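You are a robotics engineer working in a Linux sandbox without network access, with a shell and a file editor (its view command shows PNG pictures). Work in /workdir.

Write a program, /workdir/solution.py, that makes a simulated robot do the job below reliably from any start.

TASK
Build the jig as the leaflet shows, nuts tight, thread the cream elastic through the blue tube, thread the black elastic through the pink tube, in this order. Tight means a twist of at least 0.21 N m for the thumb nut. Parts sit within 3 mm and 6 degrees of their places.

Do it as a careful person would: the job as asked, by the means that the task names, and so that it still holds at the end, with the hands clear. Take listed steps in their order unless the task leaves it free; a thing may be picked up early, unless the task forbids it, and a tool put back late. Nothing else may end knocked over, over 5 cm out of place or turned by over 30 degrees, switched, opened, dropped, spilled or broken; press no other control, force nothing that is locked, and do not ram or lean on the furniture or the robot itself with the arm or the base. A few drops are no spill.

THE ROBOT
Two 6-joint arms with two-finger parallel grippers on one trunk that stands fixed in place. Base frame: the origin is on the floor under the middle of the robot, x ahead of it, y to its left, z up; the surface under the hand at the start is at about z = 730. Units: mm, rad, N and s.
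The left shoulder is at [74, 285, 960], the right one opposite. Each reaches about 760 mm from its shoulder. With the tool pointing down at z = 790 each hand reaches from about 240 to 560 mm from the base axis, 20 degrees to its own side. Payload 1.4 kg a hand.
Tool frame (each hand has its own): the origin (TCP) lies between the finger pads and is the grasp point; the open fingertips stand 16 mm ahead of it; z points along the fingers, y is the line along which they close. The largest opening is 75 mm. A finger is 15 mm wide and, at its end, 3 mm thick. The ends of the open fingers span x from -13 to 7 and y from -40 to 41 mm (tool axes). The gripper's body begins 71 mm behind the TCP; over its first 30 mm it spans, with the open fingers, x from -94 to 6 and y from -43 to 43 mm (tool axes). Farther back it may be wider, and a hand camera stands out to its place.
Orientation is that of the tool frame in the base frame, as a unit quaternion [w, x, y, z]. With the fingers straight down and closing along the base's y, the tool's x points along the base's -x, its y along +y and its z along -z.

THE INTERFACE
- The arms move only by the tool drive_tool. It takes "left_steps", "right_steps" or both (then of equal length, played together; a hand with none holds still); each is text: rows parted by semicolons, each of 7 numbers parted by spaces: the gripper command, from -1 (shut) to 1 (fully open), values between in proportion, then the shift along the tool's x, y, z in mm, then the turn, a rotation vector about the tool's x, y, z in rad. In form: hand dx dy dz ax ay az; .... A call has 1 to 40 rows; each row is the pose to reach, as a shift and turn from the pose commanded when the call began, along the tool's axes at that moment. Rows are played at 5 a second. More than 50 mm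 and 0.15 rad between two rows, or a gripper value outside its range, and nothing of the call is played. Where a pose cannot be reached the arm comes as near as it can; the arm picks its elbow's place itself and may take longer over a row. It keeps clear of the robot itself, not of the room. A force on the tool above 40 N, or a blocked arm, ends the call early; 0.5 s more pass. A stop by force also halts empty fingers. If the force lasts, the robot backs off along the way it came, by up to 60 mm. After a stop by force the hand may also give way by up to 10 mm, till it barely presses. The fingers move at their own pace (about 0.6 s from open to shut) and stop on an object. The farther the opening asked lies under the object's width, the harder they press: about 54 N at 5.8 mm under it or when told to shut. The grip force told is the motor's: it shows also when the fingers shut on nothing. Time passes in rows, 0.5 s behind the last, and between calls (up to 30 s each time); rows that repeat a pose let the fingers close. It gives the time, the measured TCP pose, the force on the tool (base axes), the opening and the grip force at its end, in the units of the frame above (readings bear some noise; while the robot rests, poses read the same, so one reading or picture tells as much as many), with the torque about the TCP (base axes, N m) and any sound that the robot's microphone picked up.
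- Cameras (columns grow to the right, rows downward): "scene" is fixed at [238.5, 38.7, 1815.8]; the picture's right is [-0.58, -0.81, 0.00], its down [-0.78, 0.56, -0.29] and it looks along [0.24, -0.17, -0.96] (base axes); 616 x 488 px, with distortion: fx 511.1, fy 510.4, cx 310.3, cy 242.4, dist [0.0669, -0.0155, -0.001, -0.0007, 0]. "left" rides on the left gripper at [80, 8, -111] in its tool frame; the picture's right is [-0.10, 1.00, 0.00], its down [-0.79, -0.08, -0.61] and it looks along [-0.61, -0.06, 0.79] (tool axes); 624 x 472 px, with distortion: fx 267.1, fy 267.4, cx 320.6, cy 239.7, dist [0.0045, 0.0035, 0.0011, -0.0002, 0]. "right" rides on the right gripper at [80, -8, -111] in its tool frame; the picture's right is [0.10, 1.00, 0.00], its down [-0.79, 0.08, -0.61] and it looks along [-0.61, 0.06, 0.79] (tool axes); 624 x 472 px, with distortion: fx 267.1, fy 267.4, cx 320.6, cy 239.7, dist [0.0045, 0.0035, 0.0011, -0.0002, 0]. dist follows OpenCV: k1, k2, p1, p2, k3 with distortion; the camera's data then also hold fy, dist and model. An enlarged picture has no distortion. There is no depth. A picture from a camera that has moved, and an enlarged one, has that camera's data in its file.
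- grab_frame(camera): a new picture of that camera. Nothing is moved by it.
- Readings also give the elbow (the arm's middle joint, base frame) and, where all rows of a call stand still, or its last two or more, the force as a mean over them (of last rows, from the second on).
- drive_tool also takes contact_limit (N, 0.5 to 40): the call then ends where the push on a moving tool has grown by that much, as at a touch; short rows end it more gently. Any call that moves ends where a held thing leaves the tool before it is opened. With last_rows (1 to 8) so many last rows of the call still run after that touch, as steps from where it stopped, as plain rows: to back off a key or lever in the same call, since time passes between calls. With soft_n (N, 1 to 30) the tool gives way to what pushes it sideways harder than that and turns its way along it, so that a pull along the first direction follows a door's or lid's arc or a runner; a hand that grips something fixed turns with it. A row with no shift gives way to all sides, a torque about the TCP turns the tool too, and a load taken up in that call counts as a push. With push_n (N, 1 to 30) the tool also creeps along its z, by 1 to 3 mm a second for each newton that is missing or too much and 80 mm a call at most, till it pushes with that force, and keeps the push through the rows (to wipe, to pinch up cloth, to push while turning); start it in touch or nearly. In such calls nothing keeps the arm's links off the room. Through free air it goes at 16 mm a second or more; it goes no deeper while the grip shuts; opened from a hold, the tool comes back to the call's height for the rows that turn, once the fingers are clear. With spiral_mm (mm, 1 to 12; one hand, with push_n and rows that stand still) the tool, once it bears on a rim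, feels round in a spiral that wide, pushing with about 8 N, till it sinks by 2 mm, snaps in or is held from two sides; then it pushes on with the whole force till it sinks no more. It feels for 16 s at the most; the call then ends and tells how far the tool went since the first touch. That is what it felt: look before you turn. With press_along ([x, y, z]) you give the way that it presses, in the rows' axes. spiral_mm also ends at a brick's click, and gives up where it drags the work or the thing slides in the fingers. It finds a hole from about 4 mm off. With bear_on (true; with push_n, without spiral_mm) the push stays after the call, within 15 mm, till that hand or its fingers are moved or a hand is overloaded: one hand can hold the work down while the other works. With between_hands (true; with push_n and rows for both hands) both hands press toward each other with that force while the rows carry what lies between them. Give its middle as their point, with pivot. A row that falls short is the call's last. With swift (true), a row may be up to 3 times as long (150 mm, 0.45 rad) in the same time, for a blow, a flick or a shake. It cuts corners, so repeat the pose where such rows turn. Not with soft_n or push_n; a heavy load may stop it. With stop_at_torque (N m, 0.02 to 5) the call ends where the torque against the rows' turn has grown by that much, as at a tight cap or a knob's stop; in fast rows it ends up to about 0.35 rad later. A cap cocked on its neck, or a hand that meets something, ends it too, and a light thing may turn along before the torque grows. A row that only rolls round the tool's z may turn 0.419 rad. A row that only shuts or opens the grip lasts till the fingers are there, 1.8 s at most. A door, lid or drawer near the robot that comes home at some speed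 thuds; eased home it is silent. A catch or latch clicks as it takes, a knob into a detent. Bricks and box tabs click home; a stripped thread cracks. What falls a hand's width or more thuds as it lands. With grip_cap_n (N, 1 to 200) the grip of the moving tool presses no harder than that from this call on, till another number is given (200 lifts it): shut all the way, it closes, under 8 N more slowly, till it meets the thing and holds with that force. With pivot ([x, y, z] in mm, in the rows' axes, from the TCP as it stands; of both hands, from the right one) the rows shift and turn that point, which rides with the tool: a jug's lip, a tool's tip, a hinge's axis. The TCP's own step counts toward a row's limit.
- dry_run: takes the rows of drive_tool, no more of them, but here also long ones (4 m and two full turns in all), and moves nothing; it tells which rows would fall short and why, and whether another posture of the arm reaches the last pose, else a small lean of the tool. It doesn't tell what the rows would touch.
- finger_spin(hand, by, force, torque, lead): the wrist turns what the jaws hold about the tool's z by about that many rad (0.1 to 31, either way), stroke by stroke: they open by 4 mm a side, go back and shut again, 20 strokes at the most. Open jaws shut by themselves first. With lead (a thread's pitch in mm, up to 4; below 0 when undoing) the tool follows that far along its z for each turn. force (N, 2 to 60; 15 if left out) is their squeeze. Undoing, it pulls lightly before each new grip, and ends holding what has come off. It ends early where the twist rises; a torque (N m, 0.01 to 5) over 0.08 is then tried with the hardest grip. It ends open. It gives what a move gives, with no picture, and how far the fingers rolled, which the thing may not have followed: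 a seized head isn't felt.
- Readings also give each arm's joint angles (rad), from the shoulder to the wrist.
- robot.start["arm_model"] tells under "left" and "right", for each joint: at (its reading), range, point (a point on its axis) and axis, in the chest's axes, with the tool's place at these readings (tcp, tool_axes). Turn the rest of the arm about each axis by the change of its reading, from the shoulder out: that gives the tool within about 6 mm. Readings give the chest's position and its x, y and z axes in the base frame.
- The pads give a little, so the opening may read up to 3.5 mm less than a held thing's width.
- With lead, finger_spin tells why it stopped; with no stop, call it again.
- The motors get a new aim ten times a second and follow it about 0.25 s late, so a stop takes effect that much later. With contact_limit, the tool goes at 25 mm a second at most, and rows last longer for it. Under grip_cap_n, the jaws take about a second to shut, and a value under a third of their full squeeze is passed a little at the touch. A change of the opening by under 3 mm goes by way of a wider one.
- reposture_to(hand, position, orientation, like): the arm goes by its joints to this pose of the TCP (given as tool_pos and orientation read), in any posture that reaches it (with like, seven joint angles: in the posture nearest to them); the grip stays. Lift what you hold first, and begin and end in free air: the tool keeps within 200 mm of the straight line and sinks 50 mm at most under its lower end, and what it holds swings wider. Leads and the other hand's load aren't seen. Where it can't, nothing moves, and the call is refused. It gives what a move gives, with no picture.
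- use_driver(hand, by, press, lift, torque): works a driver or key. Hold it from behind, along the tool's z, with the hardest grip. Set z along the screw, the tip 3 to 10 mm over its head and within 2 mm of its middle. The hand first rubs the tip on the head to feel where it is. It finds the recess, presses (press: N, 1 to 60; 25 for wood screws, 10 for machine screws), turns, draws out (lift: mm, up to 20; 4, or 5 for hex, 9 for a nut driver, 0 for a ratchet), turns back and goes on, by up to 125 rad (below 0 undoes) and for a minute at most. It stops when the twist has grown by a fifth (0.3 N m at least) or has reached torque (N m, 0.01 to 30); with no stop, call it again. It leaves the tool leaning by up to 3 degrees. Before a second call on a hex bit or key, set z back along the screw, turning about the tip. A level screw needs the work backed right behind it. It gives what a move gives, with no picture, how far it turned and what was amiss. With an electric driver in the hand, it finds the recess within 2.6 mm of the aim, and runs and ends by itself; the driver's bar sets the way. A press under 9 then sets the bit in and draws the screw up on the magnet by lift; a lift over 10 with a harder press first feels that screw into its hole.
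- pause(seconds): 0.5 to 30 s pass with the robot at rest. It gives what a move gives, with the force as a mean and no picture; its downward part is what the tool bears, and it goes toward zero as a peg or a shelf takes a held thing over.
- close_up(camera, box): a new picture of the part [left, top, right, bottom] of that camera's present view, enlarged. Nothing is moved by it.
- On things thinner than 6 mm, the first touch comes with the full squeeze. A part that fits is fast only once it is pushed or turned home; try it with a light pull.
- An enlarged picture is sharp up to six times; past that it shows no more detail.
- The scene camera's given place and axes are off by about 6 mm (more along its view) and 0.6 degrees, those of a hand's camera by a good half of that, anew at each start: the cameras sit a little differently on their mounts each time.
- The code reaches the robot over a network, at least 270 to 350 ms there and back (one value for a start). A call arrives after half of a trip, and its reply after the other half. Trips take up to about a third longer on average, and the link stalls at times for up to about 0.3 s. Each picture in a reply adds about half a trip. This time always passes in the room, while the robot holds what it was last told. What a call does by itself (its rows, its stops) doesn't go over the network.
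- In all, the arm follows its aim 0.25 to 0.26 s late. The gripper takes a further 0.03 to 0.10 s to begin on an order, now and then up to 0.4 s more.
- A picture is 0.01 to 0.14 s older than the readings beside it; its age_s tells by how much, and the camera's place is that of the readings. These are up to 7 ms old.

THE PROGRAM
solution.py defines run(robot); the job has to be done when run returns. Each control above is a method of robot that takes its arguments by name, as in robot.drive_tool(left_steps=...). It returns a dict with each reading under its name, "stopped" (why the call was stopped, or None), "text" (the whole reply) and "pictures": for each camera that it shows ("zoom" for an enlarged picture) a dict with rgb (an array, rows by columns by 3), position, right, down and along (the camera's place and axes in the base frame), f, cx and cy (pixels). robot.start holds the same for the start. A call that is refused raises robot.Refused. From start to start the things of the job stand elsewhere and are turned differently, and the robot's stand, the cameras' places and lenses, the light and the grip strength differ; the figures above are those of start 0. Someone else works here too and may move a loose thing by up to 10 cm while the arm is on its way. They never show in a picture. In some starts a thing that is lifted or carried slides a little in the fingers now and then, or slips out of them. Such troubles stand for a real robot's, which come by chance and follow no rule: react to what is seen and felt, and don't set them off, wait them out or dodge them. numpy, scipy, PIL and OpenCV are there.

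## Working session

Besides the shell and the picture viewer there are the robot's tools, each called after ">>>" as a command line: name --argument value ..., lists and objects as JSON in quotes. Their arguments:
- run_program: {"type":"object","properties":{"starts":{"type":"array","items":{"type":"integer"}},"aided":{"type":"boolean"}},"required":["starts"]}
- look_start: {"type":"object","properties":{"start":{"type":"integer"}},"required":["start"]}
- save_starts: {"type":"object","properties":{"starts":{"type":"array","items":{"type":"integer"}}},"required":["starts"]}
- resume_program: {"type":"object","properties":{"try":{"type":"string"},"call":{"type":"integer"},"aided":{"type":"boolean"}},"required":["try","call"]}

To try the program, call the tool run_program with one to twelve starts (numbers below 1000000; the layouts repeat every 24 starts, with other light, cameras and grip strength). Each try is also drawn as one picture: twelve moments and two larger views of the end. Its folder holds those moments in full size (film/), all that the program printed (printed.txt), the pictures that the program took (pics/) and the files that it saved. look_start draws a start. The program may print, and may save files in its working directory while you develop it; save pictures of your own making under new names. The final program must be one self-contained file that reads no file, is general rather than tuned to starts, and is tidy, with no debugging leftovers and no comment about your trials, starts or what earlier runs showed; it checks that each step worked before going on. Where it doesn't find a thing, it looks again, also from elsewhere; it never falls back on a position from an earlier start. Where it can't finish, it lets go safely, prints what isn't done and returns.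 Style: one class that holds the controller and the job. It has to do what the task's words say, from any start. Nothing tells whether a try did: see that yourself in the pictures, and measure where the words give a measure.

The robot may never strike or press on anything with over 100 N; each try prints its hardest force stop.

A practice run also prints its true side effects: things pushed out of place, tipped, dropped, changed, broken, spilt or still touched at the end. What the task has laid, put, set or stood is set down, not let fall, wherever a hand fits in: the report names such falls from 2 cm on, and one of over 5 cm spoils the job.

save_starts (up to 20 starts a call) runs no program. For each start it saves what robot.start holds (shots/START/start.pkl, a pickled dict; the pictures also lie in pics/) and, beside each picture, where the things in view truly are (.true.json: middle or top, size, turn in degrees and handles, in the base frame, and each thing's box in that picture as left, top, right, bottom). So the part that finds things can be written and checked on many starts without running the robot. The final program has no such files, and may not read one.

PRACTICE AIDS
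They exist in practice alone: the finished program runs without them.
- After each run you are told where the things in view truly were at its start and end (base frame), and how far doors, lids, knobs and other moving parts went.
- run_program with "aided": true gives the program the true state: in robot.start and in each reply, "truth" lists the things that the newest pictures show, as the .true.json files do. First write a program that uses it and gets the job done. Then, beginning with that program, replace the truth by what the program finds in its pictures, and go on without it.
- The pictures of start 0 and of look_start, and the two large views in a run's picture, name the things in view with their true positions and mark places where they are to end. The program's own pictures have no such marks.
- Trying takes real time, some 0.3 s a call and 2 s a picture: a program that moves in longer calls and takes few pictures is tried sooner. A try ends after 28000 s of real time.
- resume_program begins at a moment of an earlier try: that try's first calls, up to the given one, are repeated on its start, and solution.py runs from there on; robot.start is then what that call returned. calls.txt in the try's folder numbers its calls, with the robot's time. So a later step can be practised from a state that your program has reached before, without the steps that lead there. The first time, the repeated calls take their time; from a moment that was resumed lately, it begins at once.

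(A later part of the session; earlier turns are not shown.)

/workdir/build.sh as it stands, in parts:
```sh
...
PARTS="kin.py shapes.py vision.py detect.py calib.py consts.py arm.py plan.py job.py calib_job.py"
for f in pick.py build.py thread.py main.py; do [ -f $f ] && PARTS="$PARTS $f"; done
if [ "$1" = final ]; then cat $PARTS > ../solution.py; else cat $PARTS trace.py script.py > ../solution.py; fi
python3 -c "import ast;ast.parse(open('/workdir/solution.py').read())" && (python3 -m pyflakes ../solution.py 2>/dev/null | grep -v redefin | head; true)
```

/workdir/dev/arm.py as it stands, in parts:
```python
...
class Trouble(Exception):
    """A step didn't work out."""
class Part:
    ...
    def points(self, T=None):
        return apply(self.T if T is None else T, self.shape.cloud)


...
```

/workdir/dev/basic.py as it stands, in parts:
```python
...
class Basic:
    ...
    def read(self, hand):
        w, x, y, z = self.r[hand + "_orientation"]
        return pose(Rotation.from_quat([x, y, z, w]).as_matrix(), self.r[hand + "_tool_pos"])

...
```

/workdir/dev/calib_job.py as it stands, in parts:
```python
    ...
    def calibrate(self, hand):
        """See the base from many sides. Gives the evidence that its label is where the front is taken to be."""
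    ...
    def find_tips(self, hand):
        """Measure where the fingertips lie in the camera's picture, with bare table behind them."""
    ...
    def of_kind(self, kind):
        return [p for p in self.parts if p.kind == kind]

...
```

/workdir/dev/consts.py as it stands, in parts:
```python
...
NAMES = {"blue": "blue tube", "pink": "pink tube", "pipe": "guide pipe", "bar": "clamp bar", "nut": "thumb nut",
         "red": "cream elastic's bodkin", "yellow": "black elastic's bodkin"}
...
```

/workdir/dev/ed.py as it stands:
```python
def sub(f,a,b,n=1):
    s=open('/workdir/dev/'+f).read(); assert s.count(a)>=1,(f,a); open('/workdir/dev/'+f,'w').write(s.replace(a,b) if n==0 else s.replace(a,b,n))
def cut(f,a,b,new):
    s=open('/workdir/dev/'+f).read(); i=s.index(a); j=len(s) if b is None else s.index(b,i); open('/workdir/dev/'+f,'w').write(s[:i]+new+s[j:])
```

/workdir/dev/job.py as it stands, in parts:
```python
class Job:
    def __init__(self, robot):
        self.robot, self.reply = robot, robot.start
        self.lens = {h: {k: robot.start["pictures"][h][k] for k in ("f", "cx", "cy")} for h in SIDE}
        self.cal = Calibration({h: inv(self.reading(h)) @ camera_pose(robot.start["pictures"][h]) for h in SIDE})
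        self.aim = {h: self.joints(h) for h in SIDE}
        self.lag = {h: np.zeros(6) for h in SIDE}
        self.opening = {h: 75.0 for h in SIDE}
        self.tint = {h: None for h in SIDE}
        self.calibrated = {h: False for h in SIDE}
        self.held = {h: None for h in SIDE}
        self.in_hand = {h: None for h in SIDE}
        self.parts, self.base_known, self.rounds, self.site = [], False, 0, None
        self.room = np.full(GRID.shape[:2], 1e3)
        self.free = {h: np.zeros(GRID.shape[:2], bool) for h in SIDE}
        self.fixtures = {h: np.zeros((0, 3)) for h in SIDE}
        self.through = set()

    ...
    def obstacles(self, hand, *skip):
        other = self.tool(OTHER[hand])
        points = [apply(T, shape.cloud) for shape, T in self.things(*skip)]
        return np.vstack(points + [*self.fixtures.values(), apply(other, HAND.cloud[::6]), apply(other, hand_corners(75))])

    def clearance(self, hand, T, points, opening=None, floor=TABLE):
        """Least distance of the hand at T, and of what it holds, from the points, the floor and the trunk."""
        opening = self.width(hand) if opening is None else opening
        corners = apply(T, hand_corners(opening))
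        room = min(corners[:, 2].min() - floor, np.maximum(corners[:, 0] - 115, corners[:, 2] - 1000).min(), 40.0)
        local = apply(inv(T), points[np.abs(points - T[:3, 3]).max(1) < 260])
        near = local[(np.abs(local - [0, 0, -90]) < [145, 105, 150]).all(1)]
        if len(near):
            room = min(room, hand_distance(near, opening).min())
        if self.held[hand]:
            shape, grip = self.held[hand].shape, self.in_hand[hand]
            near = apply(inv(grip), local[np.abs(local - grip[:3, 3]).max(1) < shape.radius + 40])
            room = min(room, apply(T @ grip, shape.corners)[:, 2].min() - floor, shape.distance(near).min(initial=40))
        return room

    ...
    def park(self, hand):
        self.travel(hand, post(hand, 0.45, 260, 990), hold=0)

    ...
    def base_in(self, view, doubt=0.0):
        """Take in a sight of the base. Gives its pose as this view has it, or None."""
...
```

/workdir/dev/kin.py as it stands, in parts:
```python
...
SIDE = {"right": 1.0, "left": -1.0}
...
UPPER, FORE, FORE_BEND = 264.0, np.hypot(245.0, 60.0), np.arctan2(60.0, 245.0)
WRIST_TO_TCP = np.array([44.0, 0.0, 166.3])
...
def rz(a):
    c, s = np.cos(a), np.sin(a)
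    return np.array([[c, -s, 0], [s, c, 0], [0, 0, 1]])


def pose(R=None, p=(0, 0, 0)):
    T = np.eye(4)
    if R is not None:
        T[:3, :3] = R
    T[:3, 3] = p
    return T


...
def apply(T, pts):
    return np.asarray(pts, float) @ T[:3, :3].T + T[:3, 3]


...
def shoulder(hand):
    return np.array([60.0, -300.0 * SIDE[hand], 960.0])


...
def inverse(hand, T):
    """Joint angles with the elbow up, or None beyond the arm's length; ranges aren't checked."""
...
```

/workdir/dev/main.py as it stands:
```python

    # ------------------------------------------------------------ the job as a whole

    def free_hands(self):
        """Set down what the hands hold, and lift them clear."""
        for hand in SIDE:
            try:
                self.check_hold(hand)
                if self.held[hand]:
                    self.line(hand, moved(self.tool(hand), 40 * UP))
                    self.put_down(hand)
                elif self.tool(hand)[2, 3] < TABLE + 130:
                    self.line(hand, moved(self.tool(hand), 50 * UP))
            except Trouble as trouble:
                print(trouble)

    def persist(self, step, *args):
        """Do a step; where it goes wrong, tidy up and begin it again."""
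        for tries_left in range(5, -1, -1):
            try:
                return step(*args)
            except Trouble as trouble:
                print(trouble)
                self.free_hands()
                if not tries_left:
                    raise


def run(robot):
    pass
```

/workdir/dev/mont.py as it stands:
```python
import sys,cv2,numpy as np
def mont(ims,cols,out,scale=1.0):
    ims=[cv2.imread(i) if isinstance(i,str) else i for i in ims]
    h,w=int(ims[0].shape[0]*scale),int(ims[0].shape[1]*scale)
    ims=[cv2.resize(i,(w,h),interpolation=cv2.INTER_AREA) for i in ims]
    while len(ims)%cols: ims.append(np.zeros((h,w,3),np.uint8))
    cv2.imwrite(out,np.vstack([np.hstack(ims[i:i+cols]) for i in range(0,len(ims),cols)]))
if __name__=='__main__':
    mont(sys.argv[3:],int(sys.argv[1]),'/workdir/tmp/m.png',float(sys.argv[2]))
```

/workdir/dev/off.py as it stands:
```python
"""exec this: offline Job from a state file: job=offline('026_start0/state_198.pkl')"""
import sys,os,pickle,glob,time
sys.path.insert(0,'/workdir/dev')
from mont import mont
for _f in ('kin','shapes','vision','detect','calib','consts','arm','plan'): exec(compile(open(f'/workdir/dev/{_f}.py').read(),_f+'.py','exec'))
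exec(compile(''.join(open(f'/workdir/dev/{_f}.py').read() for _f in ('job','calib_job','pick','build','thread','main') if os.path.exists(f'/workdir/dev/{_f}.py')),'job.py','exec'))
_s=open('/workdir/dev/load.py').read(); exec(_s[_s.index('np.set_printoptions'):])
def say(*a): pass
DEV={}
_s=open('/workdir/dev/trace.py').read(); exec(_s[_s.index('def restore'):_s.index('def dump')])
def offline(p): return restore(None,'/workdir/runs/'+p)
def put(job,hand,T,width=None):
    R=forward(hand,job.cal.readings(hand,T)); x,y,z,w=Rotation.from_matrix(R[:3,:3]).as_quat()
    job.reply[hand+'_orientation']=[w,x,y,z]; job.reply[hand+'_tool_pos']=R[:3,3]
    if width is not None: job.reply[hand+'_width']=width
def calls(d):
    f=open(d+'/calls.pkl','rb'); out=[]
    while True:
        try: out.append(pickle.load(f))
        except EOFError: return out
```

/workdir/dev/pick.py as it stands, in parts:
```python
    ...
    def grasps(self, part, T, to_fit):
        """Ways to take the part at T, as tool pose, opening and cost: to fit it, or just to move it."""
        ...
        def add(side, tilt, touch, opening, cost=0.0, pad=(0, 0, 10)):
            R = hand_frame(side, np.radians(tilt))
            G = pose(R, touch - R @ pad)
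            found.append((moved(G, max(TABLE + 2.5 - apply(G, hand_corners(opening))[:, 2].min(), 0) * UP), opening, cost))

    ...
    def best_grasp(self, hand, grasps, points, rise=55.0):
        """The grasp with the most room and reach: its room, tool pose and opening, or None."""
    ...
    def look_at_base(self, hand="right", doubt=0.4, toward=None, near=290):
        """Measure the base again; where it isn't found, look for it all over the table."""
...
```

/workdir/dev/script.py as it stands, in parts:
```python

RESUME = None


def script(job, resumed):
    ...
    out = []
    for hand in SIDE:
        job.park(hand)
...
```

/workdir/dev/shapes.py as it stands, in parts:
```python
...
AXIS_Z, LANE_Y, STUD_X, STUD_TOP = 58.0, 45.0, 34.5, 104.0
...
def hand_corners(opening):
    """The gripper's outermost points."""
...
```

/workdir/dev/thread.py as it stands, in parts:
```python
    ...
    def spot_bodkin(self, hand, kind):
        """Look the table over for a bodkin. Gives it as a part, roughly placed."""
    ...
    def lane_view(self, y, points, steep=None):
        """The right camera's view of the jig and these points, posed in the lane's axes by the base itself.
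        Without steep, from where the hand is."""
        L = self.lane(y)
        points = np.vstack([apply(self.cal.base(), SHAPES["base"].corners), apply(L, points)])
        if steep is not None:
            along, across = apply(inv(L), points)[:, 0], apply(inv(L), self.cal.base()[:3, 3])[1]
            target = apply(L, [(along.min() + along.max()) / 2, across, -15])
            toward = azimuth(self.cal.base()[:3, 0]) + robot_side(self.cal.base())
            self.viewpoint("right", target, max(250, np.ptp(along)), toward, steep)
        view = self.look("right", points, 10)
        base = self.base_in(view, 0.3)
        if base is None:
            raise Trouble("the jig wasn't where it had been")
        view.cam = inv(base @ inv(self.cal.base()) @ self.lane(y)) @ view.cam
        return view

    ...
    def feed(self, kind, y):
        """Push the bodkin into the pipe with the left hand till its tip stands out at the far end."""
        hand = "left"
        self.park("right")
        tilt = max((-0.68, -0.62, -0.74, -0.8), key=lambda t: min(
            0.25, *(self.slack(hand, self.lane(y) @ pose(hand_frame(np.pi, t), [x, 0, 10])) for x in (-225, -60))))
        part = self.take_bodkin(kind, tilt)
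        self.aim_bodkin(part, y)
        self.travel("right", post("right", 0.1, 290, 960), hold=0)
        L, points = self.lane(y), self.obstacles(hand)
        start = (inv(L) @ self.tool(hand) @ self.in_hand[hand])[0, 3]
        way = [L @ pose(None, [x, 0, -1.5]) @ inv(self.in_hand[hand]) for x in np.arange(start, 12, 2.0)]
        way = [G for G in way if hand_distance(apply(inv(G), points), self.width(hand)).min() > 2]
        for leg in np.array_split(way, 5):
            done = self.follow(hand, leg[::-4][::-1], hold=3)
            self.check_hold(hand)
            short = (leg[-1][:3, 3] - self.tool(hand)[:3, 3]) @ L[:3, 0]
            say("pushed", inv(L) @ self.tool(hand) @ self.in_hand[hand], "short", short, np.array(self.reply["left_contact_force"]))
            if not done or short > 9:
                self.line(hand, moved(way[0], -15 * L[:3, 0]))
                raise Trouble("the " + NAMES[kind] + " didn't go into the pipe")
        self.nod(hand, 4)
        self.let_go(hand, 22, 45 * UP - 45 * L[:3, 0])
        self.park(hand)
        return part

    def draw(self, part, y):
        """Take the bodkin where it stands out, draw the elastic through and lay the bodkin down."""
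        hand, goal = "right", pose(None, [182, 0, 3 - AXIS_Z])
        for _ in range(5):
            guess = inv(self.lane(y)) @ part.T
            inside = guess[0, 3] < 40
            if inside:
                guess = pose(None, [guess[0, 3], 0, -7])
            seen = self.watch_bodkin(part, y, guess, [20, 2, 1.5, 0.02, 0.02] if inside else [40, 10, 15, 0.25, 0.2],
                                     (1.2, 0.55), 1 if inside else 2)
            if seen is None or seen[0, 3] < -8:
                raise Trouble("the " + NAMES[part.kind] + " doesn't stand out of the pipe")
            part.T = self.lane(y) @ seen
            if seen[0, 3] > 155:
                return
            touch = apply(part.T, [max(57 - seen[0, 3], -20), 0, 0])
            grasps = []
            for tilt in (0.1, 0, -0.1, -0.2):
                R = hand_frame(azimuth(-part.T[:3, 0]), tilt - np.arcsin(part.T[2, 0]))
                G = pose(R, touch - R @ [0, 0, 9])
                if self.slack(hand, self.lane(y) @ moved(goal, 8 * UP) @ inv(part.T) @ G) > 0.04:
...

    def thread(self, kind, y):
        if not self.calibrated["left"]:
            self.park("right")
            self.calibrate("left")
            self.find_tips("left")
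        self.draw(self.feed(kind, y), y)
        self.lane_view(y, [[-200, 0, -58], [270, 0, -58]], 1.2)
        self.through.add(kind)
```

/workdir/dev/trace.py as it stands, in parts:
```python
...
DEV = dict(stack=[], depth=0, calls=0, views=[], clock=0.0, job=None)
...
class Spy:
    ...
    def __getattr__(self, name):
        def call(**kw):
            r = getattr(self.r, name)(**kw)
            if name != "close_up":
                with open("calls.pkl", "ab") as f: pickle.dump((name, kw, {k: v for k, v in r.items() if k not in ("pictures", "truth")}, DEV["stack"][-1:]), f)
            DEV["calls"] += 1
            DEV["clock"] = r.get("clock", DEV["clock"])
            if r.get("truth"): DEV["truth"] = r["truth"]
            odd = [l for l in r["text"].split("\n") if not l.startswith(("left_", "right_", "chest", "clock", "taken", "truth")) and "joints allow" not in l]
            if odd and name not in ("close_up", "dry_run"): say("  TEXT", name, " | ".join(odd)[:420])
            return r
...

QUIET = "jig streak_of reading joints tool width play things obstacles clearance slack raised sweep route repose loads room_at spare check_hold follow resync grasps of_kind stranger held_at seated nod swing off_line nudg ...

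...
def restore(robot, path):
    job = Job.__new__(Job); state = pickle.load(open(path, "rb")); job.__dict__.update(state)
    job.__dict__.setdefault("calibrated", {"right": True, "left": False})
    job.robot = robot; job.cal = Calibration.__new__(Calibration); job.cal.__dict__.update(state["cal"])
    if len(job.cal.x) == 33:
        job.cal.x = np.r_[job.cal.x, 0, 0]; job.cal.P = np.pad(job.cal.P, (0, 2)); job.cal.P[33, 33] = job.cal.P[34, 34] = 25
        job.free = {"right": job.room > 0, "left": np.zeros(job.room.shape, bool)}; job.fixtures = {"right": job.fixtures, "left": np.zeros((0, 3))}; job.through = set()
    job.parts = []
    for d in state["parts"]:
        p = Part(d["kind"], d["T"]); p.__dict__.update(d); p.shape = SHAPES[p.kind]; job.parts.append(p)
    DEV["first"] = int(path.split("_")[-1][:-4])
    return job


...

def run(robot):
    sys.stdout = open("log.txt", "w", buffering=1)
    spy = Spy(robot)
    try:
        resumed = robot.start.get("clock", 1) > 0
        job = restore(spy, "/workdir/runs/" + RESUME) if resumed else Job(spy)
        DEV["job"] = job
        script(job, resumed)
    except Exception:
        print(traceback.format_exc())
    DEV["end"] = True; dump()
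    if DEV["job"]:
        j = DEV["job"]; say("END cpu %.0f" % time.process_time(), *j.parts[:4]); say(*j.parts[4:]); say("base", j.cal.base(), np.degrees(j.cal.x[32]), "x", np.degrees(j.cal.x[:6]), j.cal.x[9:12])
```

```bash
cd /workdir/dev; python3 - <<'E'
from ed import *
s=open('kin.py').read()
s+='''

def body_distance(hand, T, points):
    """How far the hand at T, given by its outer points, stays from the arms' platform, its shoulder and upper arm."""
    q, S = inverse(hand, T), shoulder(hand)
    if q is None:
        return np.inf
    x, y, z = points.T
    platform = np.max([x - 174, np.abs(y) - 435, z - 856, 790 - z], 0)
    column = np.maximum(np.hypot(x - S[0], y - S[1]) - 55, z - 980)
    local, upper = (points - S) @ rz(SIDE[hand] * q[0]) - [20, 0, 0], np.array([np.sin(q[1]), 0, np.cos(q[1])])
    arm = np.linalg.norm(local - np.clip(local @ upper, 0, UPPER)[:, None] * upper, axis=1) - 42
    return min(platform.min(), column.min(), arm.min(), np.linalg.norm(apply(T, -WRIST_TO_TCP) - S) - 138)
'''
open('kin.py','w').write(s)
sub('job.py','np.maximum(corners[:, 0] - 115, corners[:, 2] - 1000).min(), 40.0)','body_distance(hand, T, corners), 40.0)')
E
cd ..; python3 - <<'E'
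exec(open('/workdir/dev/off.py').read())
for d in sorted(glob.glob('/workdir/runs/02[678]_start*'))+['/workdir/runs/016_start9']:
    out=[]
    for n,kw,r,st in calls(d):
        if n!='drive_tool': continue
        h='left' if 'left_steps' in kw else 'right'; w,x,y,z=r[h+'_orientation']; T=pose(Rotation.from_quat([x,y,z,w]).as_matrix(),r[h+'_tool_pos'])
        out.append((round(body_distance(h,T,apply(T,hand_corners(r[h+'_width'])))),st[0] if st else '',"body" in r['text']))
    print(d[-10:],sorted(out)[:4])
E
cat dev/build.py
```

```text
026_start0 [(-7, 'travel', False), (-2, 'line', False), (18, 'fingers', False), (21, 'fingers', False)]
026_start1 [(72, 'travel', False), (72, 'travel', False), (73, 'drag', False), (74, 'fingers', False)]
026_start2 [(40, 'close_on', False), (40, 'settle', False), (40, 'travel', False), (42, 'fingers', False)]
026_start3 [(17, 'travel', False), (20, 'line', False), (21, 'settle', False), (23, 'close_on', False)]
026_start4 [(-14, 'travel', False), (-6, 'settle', False), (-5, 'fingers', False), (-5, 'settle', False)]
026_start5 [(35, 'travel', False), (42, 'travel', False), (44, 'close_on', False), (46, 'settle', False)]
027_start0 [(33, 'travel', False), (38, 'travel', False), (40, 'travel', False), (40, 'travel', False)]
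027_start1 [(41, 'travel', False), (44, 'travel', False), (46, 'travel', False), (46, 'travel', False)]
027_start2 [(20, 'travel', False), (55, 'travel', False), (55, 'travel', False), (77, 'travel', False)]
027_start3 [(42, 'travel', False), (53, 'drag', False), (53, 'fingers', False), (53, 'line', False)]
027_start4 [(18, 'fingers', False), (18, 'put_down', False), (34, 'travel', False), (40, 'travel', False)]
027_start5 [(23, 'travel', False), (51, 'travel', False), (59, 'travel', False), (78, 'travel', False)]
028_start5 [(16, 'travel', False), (38, 'travel', False), (51, 'travel', False), (53, 'travel', False)]
016_start9 [(103, 'travel', False), (108, 'fingers', False), (109, 'put_down', False), (113, 'line', False)]

    # ------------------------------------------------------------ building the jig

    def see_held(self, view):
        """Measure where the part lies in the fingers, as it may have slid. Raises where it isn't there."""
        hand, pad = view.hand, pose(None, (0, 0, 10))
        part, grip = self.held[hand], self.in_hand[hand]
        yaw = 0.008 if part.kind in ("bar", "red", "yellow") else 1e-3
        loose = [2.0, 0.5, 2.0, 0.008, 0.05, yaw]
        firm = [2.0, 0.5, 0.05, 0.008, 1e-3, yaw] if part.kind in ("bar", "nut") else loose
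        fit = refine([view], part.shape, view.tool @ grip, firm, 3)
        for turn in (0, -0.15, 0.15, -0.35, 0.35):
            if fit.score > 0.65:
                break
            T = best_shift(view, part.shape, view.tool @ pad @ pose(ry(turn)) @ inv(pad) @ grip, 14)[1]
            other = refine([view], part.shape, view.tool @ squared(inv(view.tool) @ T, part.kind), loose, 4)
            fit = other if other.score > fit.score + 0.1 + 0.3 * abs(turn) else fit
        if fit.score < 0.4:
            raise Trouble("the " + NAMES[part.kind] + " isn't seen in the fingers")
        self.in_hand[hand] = inv(view.tool) @ fit.T

    def gauge(self, hand, seat, free=True):
        """See the held part and the base in one picture. Gives the base's pose as that picture has it, or None;
        a hand that is free to move then goes to find the base."""
        self.check_hold(hand)
        corners = self.held[hand].shape.corners
        view = self.look(hand, np.vstack([apply(T, corners) for T in
                                          (self.tool(hand) @ self.in_hand[hand], self.cal.base() @ seat)]), 45 + 15 * (seat[2, 3] > STUD_TOP))
        self.see_held(view)
        base = self.base_in(view, 0.05)
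        if base is None and free:
            self.look_at_base(hand, 1.0)
        return base

    def hover(self, hand, seat, tries=3):
        """Bring the held part to this pose in the base's axes, by sight. Gives the base's pose."""
        self.travel(hand, moved(self.cal.base() @ seat @ inv(self.in_hand[hand]), 6 * UP), hold=3)
        for _ in range(4):
            base = self.gauge(hand, seat)
            G = (self.cal.base() if base is None else base) @ seat @ inv(self.in_hand[hand])
            far = gap(self.tool(hand), G)[0]
            if far > 15:
                self.travel(hand, moved(G, 6 * UP), hold=3)
            elif base is not None:
                self.line(hand, G, hold=3)
                self.settle(hand, G, 1.0, self.in_hand[hand][:3, 3], np.diag([1, 1, 0.3]), tries)
                return base
        raise Trouble("the " + NAMES[self.held[hand].kind] + " couldn't be brought over its place")

    def held_at(self, hand, base):
        """The held part's pose in the base's axes."""
        return inv(base) @ self.tool(hand) @ self.in_hand[hand]

    def seen_at(self, view, base, part, seat):
        """The pose, in the base's axes, of a part that should be at seat, or None."""
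        spread, offsets = SEAT_SEARCH[part.kind]
        others = self.things(part, "base") + [(SHAPES["base"], base)]
        fits = [(refine([view], part.shape, base @ seat @ pose(None, [0, 0, z]), spread, 2.5, others), z) for z in offsets]
        fit = max(fits, key=lambda f: f[0].score - 0.012 * abs(f[1]) * (part.kind == "bar"))[0]
        say("seen_at", [round(f.score, 2) for f, _ in fits].__str__(), fit.count, untwist(inv(seat) @ inv(base) @ fit.T) * [1, 1, 1, 57, 57, 57])
        return inv(base) @ fit.T if fit.score > 0.5 else None

    def inspect(self, part, seat):
        """Look at a part in the jig. Gives its pose in the base's axes; raises where it isn't near its seat."""
        from_aside = part.kind in ("bar", "nut")
        for turn, steep in ((1.3, 0.75), (-1.3, 0.8), (0.6, 0.8)) if from_aside else ((0, 1.2), (1.0, 1.0), (-1.0, 1.0)):
            target = apply(self.cal.base(), seat[:3, 3] * [0.6, 0.6, 1])
            self.viewpoint("right", target, 220, bearing("right", target)[0] + np.pi + turn, steep)
            view = self.look("right", apply(self.cal.base(), SHAPES["base"].corners), 5)
            base = self.base_in(view, 0.05)
            if base is None:
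                view, base = self.look_at_base(doubt=1.0)
            T = self.seen_at(view, base, part, seat)
            if T is not None:
                return T
        part.seat = None
        raise Trouble("the " + NAMES[part.kind] + " isn't seen in its place")

    def confirm(self, part, seat):
        """Take the part as fitted where it is seen to sit right, else as loose."""
        T = self.inspect(part, seat)
        far, turn = gap(T, seat)
        if far > 2.8 or turn > 0.08:
            if part.kind != "bar" or far > 5:
                part.seat, part.T = None, self.cal.base() @ T
            raise Trouble("the " + NAMES[part.kind] + " doesn't sit right")
        self.accept(part, pose(T[:3, :3], [*T[:2, 3], seat[2, 3]]) if part.kind == "bar" else seat)

    def accept(self, part, seat):
        part.seat, part.T = seat, self.cal.base() @ seat

    def seated(self, kind, seat):
        """The part of that kind that has been put at or near this seat, or None."""
        return next((p for p in self.of_kind(kind) if p.seat is not None and gap(p.seat, seat)[0] < 30), None)

    def lower(self, hand, base, seat, heights):
        """Lower the held part through these heights over its seat. Gives the height that it is left at."""
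        G = base @ seat @ inv(self.in_hand[hand])
        self.follow(hand, [moved(G, z * UP) for z in heights], touching=True, hold=3)
        for _ in range(2):
            height = self.held_at(hand, base)[2, 3] - seat[2, 3]
            if height > 1.5 and self.reply[hand + "_contact_force"][2] < 4:
                self.nod(hand, min(height, 4) + 1)
        self.check_hold(hand)
        say("lowered", self.held_at(hand, base)[:3, 3] - seat[:3, 3], np.array(self.reply[hand + "_contact_force"]))
        return self.held_at(hand, base)[2, 3] - seat[2, 3]

    def lay_tube(self, kind, y):
        hand, base = "right", self.cal.base()
        side = max((0.0, np.pi), key=lambda a: min(self.slack(hand, base @ T) for T in tube_poses(y, a)))
        seat = lane_seat(y, side, TUBE_LEAN)
        part = self.seated(kind, seat)
        if part is None:
            self.make_room([base @ T for T in tube_poses(y, side)], 55)
            part = self.take(kind)
            for _ in range(4):
                base = self.hover(hand, moved(seat, 28 * UP))
                if self.lower(hand, base, seat, (18, 10, 4, 0)) < 3.5:
                    break
                self.line(hand, moved(self.tool(hand), 25 * UP))
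            else:
                raise Trouble("the " + NAMES[kind] + " didn't go into its trough")
            self.let_go(hand, self.width(hand) + 7, 60 * UP)
            self.accept(part, seat)
        self.confirm(part, seat)

    def enter_tube(self, hand, y):
        """Slide the held pipe into the tube as far as the fingers allow. Gives the base's pose, or None."""

        def at(front, high, pitch=0.0):
            return pose(ry(-pitch), [front, y, AXIS_Z + high]) @ pose(lane_seat(y)[:3, :3], [-44, 0, 0])

        def go(*stops, **options):
            self.follow(hand, [base @ at(*s) @ inv(self.in_hand[hand]) for s in stops], touching=True, hold=3, **options)

        def front():
            say("front", apply(self.held_at(hand, base), [0, 0, 44]) - [0, y, AXIS_Z], self.held_at(hand, base)[:3, 2] * 57, base[:3, :3].T @ self.reply["right_contact_force"])
            return apply(self.held_at(hand, base), [0, 0, 44])[0]

        base = self.hover(hand, at(-34, 15))
        go((-34, 7), (-33, 0))
        self.settle(hand, base @ at(-32, 0) @ inv(self.in_hand[hand]), 1.0, apply(self.in_hand[hand], [0, 0, 44]), tries=2)
        for stops, least in (([], -45), ([(-24, -0.5), (-12, 0)], -18), ([(0, 3, 0.02), (14, 6, 0.04), (31, 6, 0.04)], 26)):
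            for again in range(3):
                if stops:
                    go(*stops[-1 if again else 0:], contact_limit=10)
                seen = self.gauge(hand, at(least + 10, 0), False)
                base = base if seen is None else seen
                if front() > least:
                    break
            else:
                go((min(front(), -24), 1), (-36, 2), (-38, 18))
                return None
        go((31, 0))
        return base

    def push_pipe(self, hand, y):
        """Push the pipe's end flush with the rail, with the flat of the shut fingers."""
        above, behind, home = (pose(hand_frame(0), [x, y, z]) for x, z in ((-82, 100), (-80, 54), (-48.5, 54)))
        self.opening[hand], base = 0.0, self.cal.base()
        self.travel(hand, base @ above)
        self.line(hand, base @ behind)
        base = self.base_in(self.look(hand, apply(base, SHAPES["base"].corners)), 0.05)
        if base is not None:
            self.line(hand, base @ home, step=8, touching=True, hold=3)
            self.follow(hand, [base @ moved(home, [-12, 0, 0])], hold=0)
        self.line(hand, self.cal.base() @ above, hold=0)

    def slide_pipe(self, y):
        hand, seat = "right", lane_seat(y)
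        part = self.seated("pipe", seat)
        if part is None:
            self.make_room([self.cal.base() @ T for T in pipe_poses(y)], 45)
            part = self.take("pipe")
            base = next((b for b in (self.enter_tube(hand, y) for _ in range(4)) if b is not None), None)
            if base is None:
                raise Trouble("the guide pipe didn't go into its tube")
            self.let_go(hand, self.width(hand) + 12, 45 * UP - 8 * base[:3, 0])
            self.accept(part, moved(seat, [-13, 0, 0]))
        for _ in range(4):
            self.push_pipe(hand, y)
            self.accept(part, moved(seat, [self.inspect(part, seat)[0, 3], 0, 0]))
            if abs(part.seat[0, 3]) < 2.2:
                return
        raise Trouble("the guide pipe couldn't be pushed home")

    def off_line(self, hand, base, over, way):
        """Where the held part would pass over's level, moved along way: x and y of the tool; and its height."""
        off = (self.tool(hand) @ self.in_hand[hand] - base @ over)[:3, 3]
        return np.r_[(off - way * off[2] / way[2]) @ self.tool(hand)[:3, :2], off[2]]

    def aim_at_stud(self, hand, base, over, aside):
        """Land, by sight, where a nod of the arm brings the held part to over, and aside (mm) along the tool's x."""
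        aim = None
        for attempt in range(10):
            fall = self.swing(hand, SHOULDER, self.in_hand[hand][:3, 3])
            G = base @ over @ inv(self.in_hand[hand])
            goal = self.cal.readings(hand, moved(G, 5 * fall / fall[2] + aside * G[:3, 0]))
            if aim is None:
                aim = goal + np.where(BACK_OFF > 0, *BAND)
            else:
                aim = aim + (0.9 if attempt == 1 else 0.55) * (goal - self.joints(hand))
            self.land(hand, aim)
            base = self.gauge(hand, over)
            if base is None:
                base, aim = self.hover(hand, moved(over, 14 * UP), 0), None
                continue
            x, y, height = self.off_line(hand, base, over, fall)
            say("landed", x - aside, y, height)
            if abs(x - aside) < 0.6 + 0.08 * attempt and abs(y) < 2.5 and 0.5 < height < 11:
                if abs(y) > 0.3:
                    self.nudge(hand, ROLL, -y / (self.swing(hand, ROLL, self.in_hand[hand][:3, 3]) @ G[:3, 1]))
                return base
        raise Trouble("the " + NAMES[self.held[hand].kind] + " couldn't be aimed at its stud")

    def set_on_stud(self, hand, seat, half):
        """Get the stud into the held part's hole and lower it to seat; half is half the part's height."""
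        over, aside = pose(seat[:3, :3], [*seat[:2, 3], STUD_TOP + half]), 0.0

        def height():
            return self.held_at(hand, base)[2, 3] - over[2, 3]

        for dither in (0, 0, 0.7, -0.7, 0, 1.4, -1.4, 0):
            base = self.aim_at_stud(hand, self.hover(hand, moved(over, 14 * UP), 0), over, aside + dither)
            self.nod(hand, height() + 9)
            if height() > -5:
                self.nod(hand, 3)
            for sweep in (0.035, -0.07, 0.035):
                if height() > -5:
                    self.nudge(hand, ROLL, sweep, 5)
                    say("swept", height(), np.array(self.reply[hand + "_contact_force"]))
            base = self.gauge(hand, over, False)
            if base is not None:
                sight = (self.tool(hand) @ self.in_hand[hand] - self.cal.camera(hand, self.joints(hand)))[:3, 3]
                x, y, above = self.off_line(hand, base, over, UP)
                say("result", np.r_[x, y, above], self.off_line(hand, base, over, sight))
                if above < -3.5 and np.hypot(x, y) < 7:
                    if self.lower(hand, base, seat, np.linspace(height() + over[2, 3] - seat[2, 3], -2, 5)[1:]) < 6:
                        return
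                else:
                    aside = np.clip(aside + 0.7 * (dither - self.off_line(hand, base, over, sight)[0]), -2.5, 2.5)
                if abs(above) > 1.5 and np.hypot(x, y) < 7:
                    # The stud's top, which the part rests on, tells how deep the part lies in the fingers.
                    slide = self.tool(hand)[:3, :3].T @ sight * -0.8 * above / sight[2]
                    self.in_hand[hand], aside = moved(self.in_hand[hand], slide), 0.0
            self.line(hand, moved(self.tool(hand), 26 * UP), step=9)
        raise Trouble("the " + NAMES[self.held[hand].kind] + " didn't go on its stud")

    def fit_bar(self, x):
        hand, seat = "right", pose(hand_frame(robot_side(self.cal.base())), [x, 0, 76.5])
        part = self.seated("bar", seat)
        if part is None:
            part = self.take("bar")
            self.set_on_stud(hand, seat, 6)
            self.accept(part, seat)
        else:
            G, self.opening[hand] = self.cal.base() @ seat @ pose(None, [-20, 0, -13]), 36.0
            self.travel(hand, moved(G, 40 * UP))
            self.follow(hand, [moved(G, z * UP) for z in (24, 10, 0)], hold=3)
            self.settle(hand, G)
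            self.fingers(hand, 0)
        self.let_go(hand, self.width(hand) + 8, 50 * UP)
        self.confirm(part, seat)

    def stroke(self, hand, start, span):
        """Roll the gripped nut on from the tool pose start. True once it is tight."""

        def turned():
            return wrap(azimuth(start[:3, 0]) - azimuth(self.tool(hand)[:3, 0]) - span / 2) + span / 2

        for _ in range(8):
            angle, felt = turned(), []
            if angle > span - 0.15:
                break
            rolls = np.linspace(angle, span, int((span - angle) / 0.13) + 2)[1:]
            if self.follow(hand, [start @ pose(rz(a)) for a in rolls], touching=True, stop_at_torque=0.25):
                break
            angle = turned()
            while angle < span and (len(felt) < 3 or max(felt[-2:]) > 0.13):
                angle += 0.06
                self.follow(hand, [start @ pose(rz(angle))], touching=True, hold=3)
                felt.append(self.reply[hand + "_moment"][2])
                say("felt", angle, turned(), felt[-1])
                if len(felt) > 2 and min(felt[-3:]) > TIGHT:
                    return True
        return False

    def run_down(self, hand, part, seat):
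        """Turn the nut down its stud, stroke by stroke, till it is tight."""
        for _ in range(22):
            grip = np.r_[part.seat[:2, 3], 104.5]
            centre = apply(self.cal.base(), grip)
            G = pose(hand_frame(bearing(hand, centre)[0] + np.pi), centre)
            reach = [a for a in np.arange(-16, 17) * 0.11 if self.slack(hand, G @ pose(rz(a))) > 0.08]
            if len(reach) < 8:
                raise Trouble("the thumb nut is out of reach")
            self.opening[hand] = 54.0
            if gap(self.tool(hand), G)[0] > 15:
                self.travel(hand, moved(G, 35 * UP))
                self.line(hand, G)
            now = wrap(azimuth(G[:3, 0]) - azimuth(self.tool(hand)[:3, 0]))
            self.follow(hand, [G @ pose(rz(a)) for a in np.linspace(now, reach[0], int(abs(now - reach[0]) / 0.13) + 2)])
            base = self.base_in(self.look(hand, apply(self.cal.base(), SHAPES["base"].corners), 0), 0.05)
            G = pose(G[:3, :3] @ rz(reach[0]), apply(self.cal.base() if base is None else base, grip))
            if self.settle(hand, G, 2.2, tries=2) > 6:
                continue
            if abs(self.fingers(hand, 0) - 29) > 5:
                self.fingers(hand, 54)
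                raise Trouble("the thumb nut isn't between the fingers")
            tight = self.stroke(hand, self.tool(hand), reach[-1] - reach[0])
            self.fingers(hand, 54)
            self.accept(part, seat if tight else between(part.seat, seat, 0.15))
            if tight:
                return self.line(hand, moved(self.tool(hand), 45 * UP), hold=0)
        raise Trouble("the thumb nut didn't get tight")

    def screw_nut(self, x):
        hand = "right"
        seat = pose(hand_frame(robot_side(self.cal.base())) @ ry(np.pi), [x, 0, 89.7])
        part = self.seated("nut", seat)
        if part is None:
            part = self.take("nut")
            self.set_on_stud(hand, moved(seat, 7 * UP), 8)
            self.fingers(hand, 54)
            self.held[hand] = None
            self.accept(part, moved(seat, 7 * UP))
        else:
            self.inspect(part, seat)
        self.run_down(hand, part, seat)
        if self.inspect(part, seat)[2, 3] > seat[2, 3] + 2.2:
            raise Trouble("the thumb nut isn't down on its bar")
```

```bash
cd /workdir; python3 - <<'E'
exec(open('/workdir/dev/off.py').read())
import glob
real=body_distance
for f in sorted(glob.glob('/workdir/runs/0[12]*_start*/state_2[0-5].pkl')):
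    s=f.split('start')[1].split('/')[0]
    if s in globals().setdefault('done',set()): continue
    try: job=offline(f.split('runs/')[1])
    except Exception as e: continue
    done.add(s); out=[]
    for p in job.parts:
        r=[]
        for fn in (real,lambda *a:40):
            body_distance=fn
            for fit in (True,False):
                c=job.best_grasp('right',job.grasps(p,p.T,fit),job.obstacles('right',p)); r.append(None if c is None else round(c[0]))
        if r[:2]!=r[2:] : out.append((p.kind,p.T[:2,3].round(),r))
    print(s,out)
E
```

```text
1 []
5 []
8 []
0 [('pipe', array([ 232., -350.]), [-27, 18, 40, 40]), ('bar', array([ 325., -416.]), [7, 17, 7, 14])]
2 []
9 []
3 [('blue', array([ 335., -133.]), [13, 40, 29, 40])]
4 [('blue', array([ 310., -347.]), [14, 26, 25, 26]), ('pipe', array([ 282., -275.]), [39, 27, 40, 27])]
```

```bash
cd /workdir/dev; python3 - <<'E'
from ed import *
sub('job.py','self.through = set()','self.fed = set()')
sub('trace.py','job.through = set()','job.fed = set()')
sub('trace.py','''    job.parts = []
    for d in state''','''    job.parts = []; job.__dict__.setdefault("fed", set())
    for d in state''')
sub('trace.py','QUIET = "jig ','QUIET = "lane jig ')
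sub('trace.py','''            r = getattr(self.r, name)(**kw)
''','''            if DEV["clock"] > 2500: raise SystemError("dev time limit")
            r = getattr(self.r, name)(**kw)
''')
sub('thread.py','''        self.park(hand)
        return part
''','''        self.fed.add(kind)
''')
sub('thread.py','''            if seen is None or seen[0, 3] < -8:
                raise Trouble("the " + NAMES[part.kind] + " doesn't stand out of the pipe")
''','''            if inside and (seen is None or seen[0, 3] < -8):
                self.fed.remove(part.kind)
                raise Trouble("the " + NAMES[part.kind] + " doesn't stand out of the pipe")
            if seen is None:
                part = self.spot_bodkin(hand, part.kind)
                continue
''')
cut('thread.py','    def thread(self, kind, y):',None,'''    def thread(self, kind, y):
        if not self.calibrated["left"]:
            self.park("right")
            self.calibrate("left")
            self.find_tips("left")
        if kind not in self.fed:
            self.feed(kind, y)
        self.park("left")
        self.draw(self.of_kind(kind)[0], y)
        self.lane_view(y, [[-130, 0, -58], [130, 0, -58]], 1.0)
''')
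sub('thread.py','''        base = self.base_in(view, 0.3)
        if base is None:
            raise Trouble("the jig wasn't where it had been")
''','''        base = self.base_in(view, 0.3)
        if base is None:
            self.look_at_base(doubt=1.0)
            raise Trouble("the jig wasn't seen where it had been")
''')
cut('main.py','''

def run(robot):''',None,'''
    def work(self):
        steps = [("find the parts", self.survey), ("bring the base within reach", self.set_base_right),
                 ("lay in the blue tube", self.lay_tube, "blue", -LANE_Y), ("lay in the pink tube", self.lay_tube, "pink", LANE_Y),
                 ("slide a pipe into the blue tube", self.slide_pipe, -LANE_Y), ("slide a pipe into the pink tube", self.slide_pipe, LANE_Y),
                 ("fit the first bar", self.fit_bar, STUD_X), ("fit the second bar", self.fit_bar, -STUD_X),
                 ("tighten the first nut", self.screw_nut, STUD_X), ("tighten the second nut", self.screw_nut, -STUD_X),
                 ("thread the cream elastic", self.thread, "red", -LANE_Y), ("thread the black elastic", self.thread, "yellow", LANE_Y)]
        while steps:
            try:
                self.persist(*steps[0][1:])
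            except Trouble:
                break
            steps.pop(0)
        for hand in SIDE:
            try:
                self.park(hand)
            except Trouble as trouble:
                print(trouble)
        print("Not done: " + ", ".join(step[0] for step in steps) + "." if steps else "The jig is built and threaded.")


def run(robot):
    Job(robot).work()
''')
E
cat > script_main.py <<'E'

RESUME = None


def script(job, resumed):
    job.work()
E
cp script_main.py script.py; cd ..; ./build.sh
```

```text
(no output)
```

>>> run_program --starts '[0,1,2,3,4,5,6,7,8,9,10,11]' --aided true

```text
start 0: the simulator could not run this start; take another

start 1: the simulator could not run this start; take another

start 2: the program ran to its end; ended at 1617 s after 556 calls; force stops 0; side effects: none; picture: runs/030_start2/film.png
truly, at the start (base frame, mm): jig base middle [571.0, -138.0, 782.0], turned 11.0 degrees; bunched blue tube middle [548.0, -446.0, 754.0], turned -93.0 degrees; guide pipe middle [348.0, -274.0, 774.0], turned 97.0 degrees; clamp bar middle [386.0, -441.0, 736.0], turned -171.0 degrees; bunched pink tube middle [555.0, -328.0, 754.0], turned 9.0 degrees; guide pipe middle [470.0, -403.0, 774.0], turned 106.0 degrees; clamp bar middle [442.0, -289.0, 736.0], turned 127.0 degrees; thumb nut middle [323.0, -65.0, 738.0], turned 99.0 degrees; thumb nut middle [371.0, -594.0, 738.0], turned 152.0 degrees; cream elastic middle [427.0, 233.0, 730.0]; blue tube top [548.0, -446.0, 754.0], turned -93.0 degrees; black elastic middle [484.0, 213.0, 732.0]; pink tube top [555.0, -328.0, 754.0], turned 9.0 degrees; bodkin middle [372.0, 106.0, 732.0], turned -104.0 degrees; bodkin middle [474.0, 75.0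, 743.0], turned -85.0 degrees
truly, at the end (base frame, mm): jig base middle [453.0, -156.0, 782.0], turned 96.0 degrees; bunched blue tube middle [497.0, -150.0, 788.0], turned -174.0 degrees; guide pipe middle [497.0, -151.0, 787.0], turned 6.0 degrees; clamp bar middle [449.0, -123.0, 805.0], turned -84.0 degrees; bunched pink tube middle [408.0, -160.0, 788.0], turned 6.0 degrees; guide pipe middle [408.0, -160.0, 787.0], turned -174.0 degrees; clamp bar middle [455.0, -191.0, 805.0], turned 96.0 degrees; thumb nut middle [449.0, -122.0, 819.0], turned -119.0 degrees; thumb nut middle [456.0, -191.0, 819.0], turned -170.0 degrees; cream elastic middle [499.0, -153.0, 764.0]; blue tube top [497.0, -150.0, 788.0], turned -174.0 degrees; black elastic middle [412.0, -162.0, 764.0]; pink tube top [408.0, -160.0, 788.0], turned 6.0 degrees; bodkin middle [427.0, -339.0, 739.0], turned -85.0 degrees; bodkin middle [514.0, -330.0, 738.0], turned -85.0 degrees

start 3: the simulator could not run this start; take another

start 4: the program ran to its end; ended at 1738 s after 611 calls; force stops 0; side effects: none; picture: runs/030_start4/film.png
truly, at the start (base frame, mm): jig base middle [542.0, -175.0, 782.0], turned -105.0 degrees; bunched blue tube middle [299.0, -341.0, 754.0], turned -57.0 degrees; guide pipe middle [446.0, -338.0, 774.0], turned -127.0 degrees; clamp bar middle [277.0, -170.0, 736.0], turned 169.0 degrees; bunched pink tube middle [352.0, -594.0, 754.0], turned -79.0 degrees; guide pipe middle [272.0, -268.0, 774.0], turned -5.0 degrees; clamp bar middle [565.0, -412.0, 736.0], turned 90.0 degrees; thumb nut middle [710.0, -283.0, 738.0], turned 94.0 degrees; thumb nut middle [377.0, -87.0, 738.0], turned 161.0 degrees; cream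 elastic middle [347.0, 293.0, 726.0]; blue tube top [299.0, -341.0, 754.0], turned -57.0 degrees; black elastic middle [518.0, 236.0, 732.0]; pink tube top [352.0, -594.0, 754.0], turned -79.0 degrees; bodkin middle [334.0, 157.0, 740.0], turned -87.0 degrees; bodkin middle [491.0, 99.0, 732.0], turned -92.0 degrees
truly, at the end (base frame, mm): jig base middle [382.0, -145.0, 782.0], turned 100.0 degrees; bunched blue tube middle [426.0, -136.0, 787.0], turned -170.0 degrees; guide pipe middle [337.0, -151.0, 787.0], turned -170.0 degrees; clamp bar middle [375.0, -112.0, 805.0], turned 100.0 degrees; bunched pink tube middle [337.0, -151.0, 788.0], turned 10.0 degrees; guide pipe middle [426.0, -136.0, 787.0], turned -170.0 degrees; clamp bar middle [387.0, -180.0, 805.0], turned 100.0 degrees; thumb nut middle [388.0, -179.0, 819.0], turned 1.0 degrees; thumb nut middle [376.0, -111.0, 819.0], turned -28.0 degrees; cream elastic middle [429.0, -139.0, 764.0]; blue tube top [426.0, -136.0, 787.0], turned -170.0 degrees; black elastic middle [340.0, -152.0, 764.0]; pink tube top [337.0, -151.0, 788.0], turned 10.0 degrees; bodkin middle [370.0, -326.0, 739.0], turned -80.0 degrees; bodkin middle [457.0, -313.0, 737.0], turned -80.0 degrees

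start 5: the simulator could not run this start; take another

start 6: the simulator could not run this start; take another

start 7: the program ran to its end; ended at 1620 s after 691 calls; force stops 0; side effects: none; picture: runs/030_start7/film.png
truly, at the start (base frame, mm): jig base middle [510.0, -168.0, 782.0], turned -173.0 degrees; bunched blue tube middle [330.0, -195.0, 754.0], turned -97.0 degrees; guide pipe middle [292.0, -472.0, 774.0], turned -46.0 degrees; clamp bar middle [642.0, -302.0, 736.0], turned 159.0 degrees; bunched pink tube middle [626.0, -422.0, 754.0], turned 118.0 degrees; guide pipe middle [579.0, -303.0, 774.0], turned -127.0 degrees; clamp bar middle [353.0, -554.0, 736.0], turned 73.0 degrees; thumb nut middle [451.0, -420.0, 738.0], turned -67.0 degrees; thumb nut middle [697.0, -421.0, 738.0], turned 165.0 degrees; cream elastic middle [397.0, 180.0, 732.0]; blue tube top [330.0, -195.0, 754.0], turned -97.0 degrees; black elastic middle [595.0, 190.0, 732.0]; pink tube top [626.0, -422.0, 754.0], turned 118.0 degrees; bodkin middle [347.0, 51.0, 732.0], turned -101.0 degrees; bodkin middle [532.0, 67.0, 732.0], turned -108.0 degrees; kettle lid middle [-135.0, -771.0, 1075.0], turned to -0.0 degrees (shut 0.0, open 82.0)
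truly, at the end (base frame, mm): jig base middle [304.0, -141.0, 782.0], turned 98.0 degrees; bunched blue tube middle [259.0, -147.0, 788.0], turned 8.0 degrees; guide pipe middle [290.0, -661.0, 774.0], turned 56.0 degrees; clamp bar middle [486.0, -278.0, 736.0], turned 93.0 degrees; bunched pink tube middle [349.0, -137.0, 788.0], turned -172.0 degrees; guide pipe middle [443.0, -502.0, 774.0], turned -83.0 degrees; clamp bar middle [335.0, -558.0, 736.0], turned 46.0 degrees; thumb nut middle [482.0, -382.0, 738.0], turned -81.0 degrees; thumb nut middle [337.0, -404.0, 738.0], turned -139.0 degrees; cream elastic middle [397.0, 180.0, 732.0]; blue tube top [259.0, -147.0, 788.0], turned 8.0 degrees; black elastic middle [595.0, 190.0, 732.0]; pink tube top [349.0, -137.0, 788.0], turned -172.0 degrees; bodkin middle [347.0, 51.0, 732.0], turned -101.0 degrees
truly, parts that move: kettle lid turns from 0 (shut) to 82 (open) degrees: -0 at the start, -0 to -0 on the way, -0 at the end

start 8: the simulator could not run this start; take another

start 9: the simulator could not run this start; take another

start 10: the simulator could not run this start; take another

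start 11: the program ran to its end; ended at 1585 s after 557 calls; force stops 0; side effects: none; picture: runs/030_start11/film.png
truly, at the start (base frame, mm): jig base middle [512.0, -167.0, 782.0], turned -169.0 degrees; bunched blue tube middle [527.0, -422.0, 754.0], turned 18.0 degrees; guide pipe middle [687.0, -293.0, 774.0], turned -178.0 degrees; clamp bar middle [378.0, -515.0, 736.0], turned 29.0 degrees; bunched pink tube middle [381.0, -331.0, 754.0], turned -156.0 degrees; guide pipe middle [609.0, -337.0, 774.0], turned 39.0 degrees; clamp bar middle [652.0, -423.0, 736.0], turned -89.0 degrees; thumb nut middle [547.0, -306.0, 738.0], turned -62.0 degrees; thumb nut middle [487.0, -522.0, 738.0], turned 126.0 degrees; cream elastic middle [451.0, 217.0, 733.0]; blue tube top [527.0, -422.0, 754.0], turned 18.0 degrees; black elastic middle [605.0, 254.0, 732.0]; pink tube top [381.0, -331.0, 754.0], turned -156.0 degrees; bodkin middle [436.0, 80.0, 744.0], turned -87.0 degrees; bodkin middle [553.0, 127.0, 732.0], turned -97.0 degrees
truly, at the end (base frame, mm): jig base middle [422.0, -183.0, 782.0], turned -95.0 degrees; bunched blue tube middle [466.0, -188.0, 788.0], turned -5.0 degrees; guide pipe middle [377.0, -179.0, 787.0], turned 176.0 degrees; clamp bar middle [424.0, -149.0, 805.0], turned 86.0 degrees; bunched pink tube middle [377.0, -178.0, 788.0], turned 175.0 degrees; guide pipe middle [467.0, -186.0, 787.0], turned 175.0 degrees; clamp bar middle [420.0, -217.0, 805.0], turned -95.0 degrees; thumb nut middle [419.0, -218.0, 819.0], turned 54.0 degrees; thumb nut middle [425.0, -149.0, 819.0], turned -99.0 degrees; cream elastic middle [469.0, -191.0, 764.0]; blue tube top [466.0, -188.0, 788.0], turned -5.0 degrees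; black elastic middle [380.0, -181.0, 763.0]; pink tube top [377.0, -178.0, 788.0], turned 175.0 degrees; bodkin middle [369.0, -352.0, 732.0], turned -93.0 degrees; bodkin middle [457.0, -368.0, 738.0], turned -94.0 degrees
```

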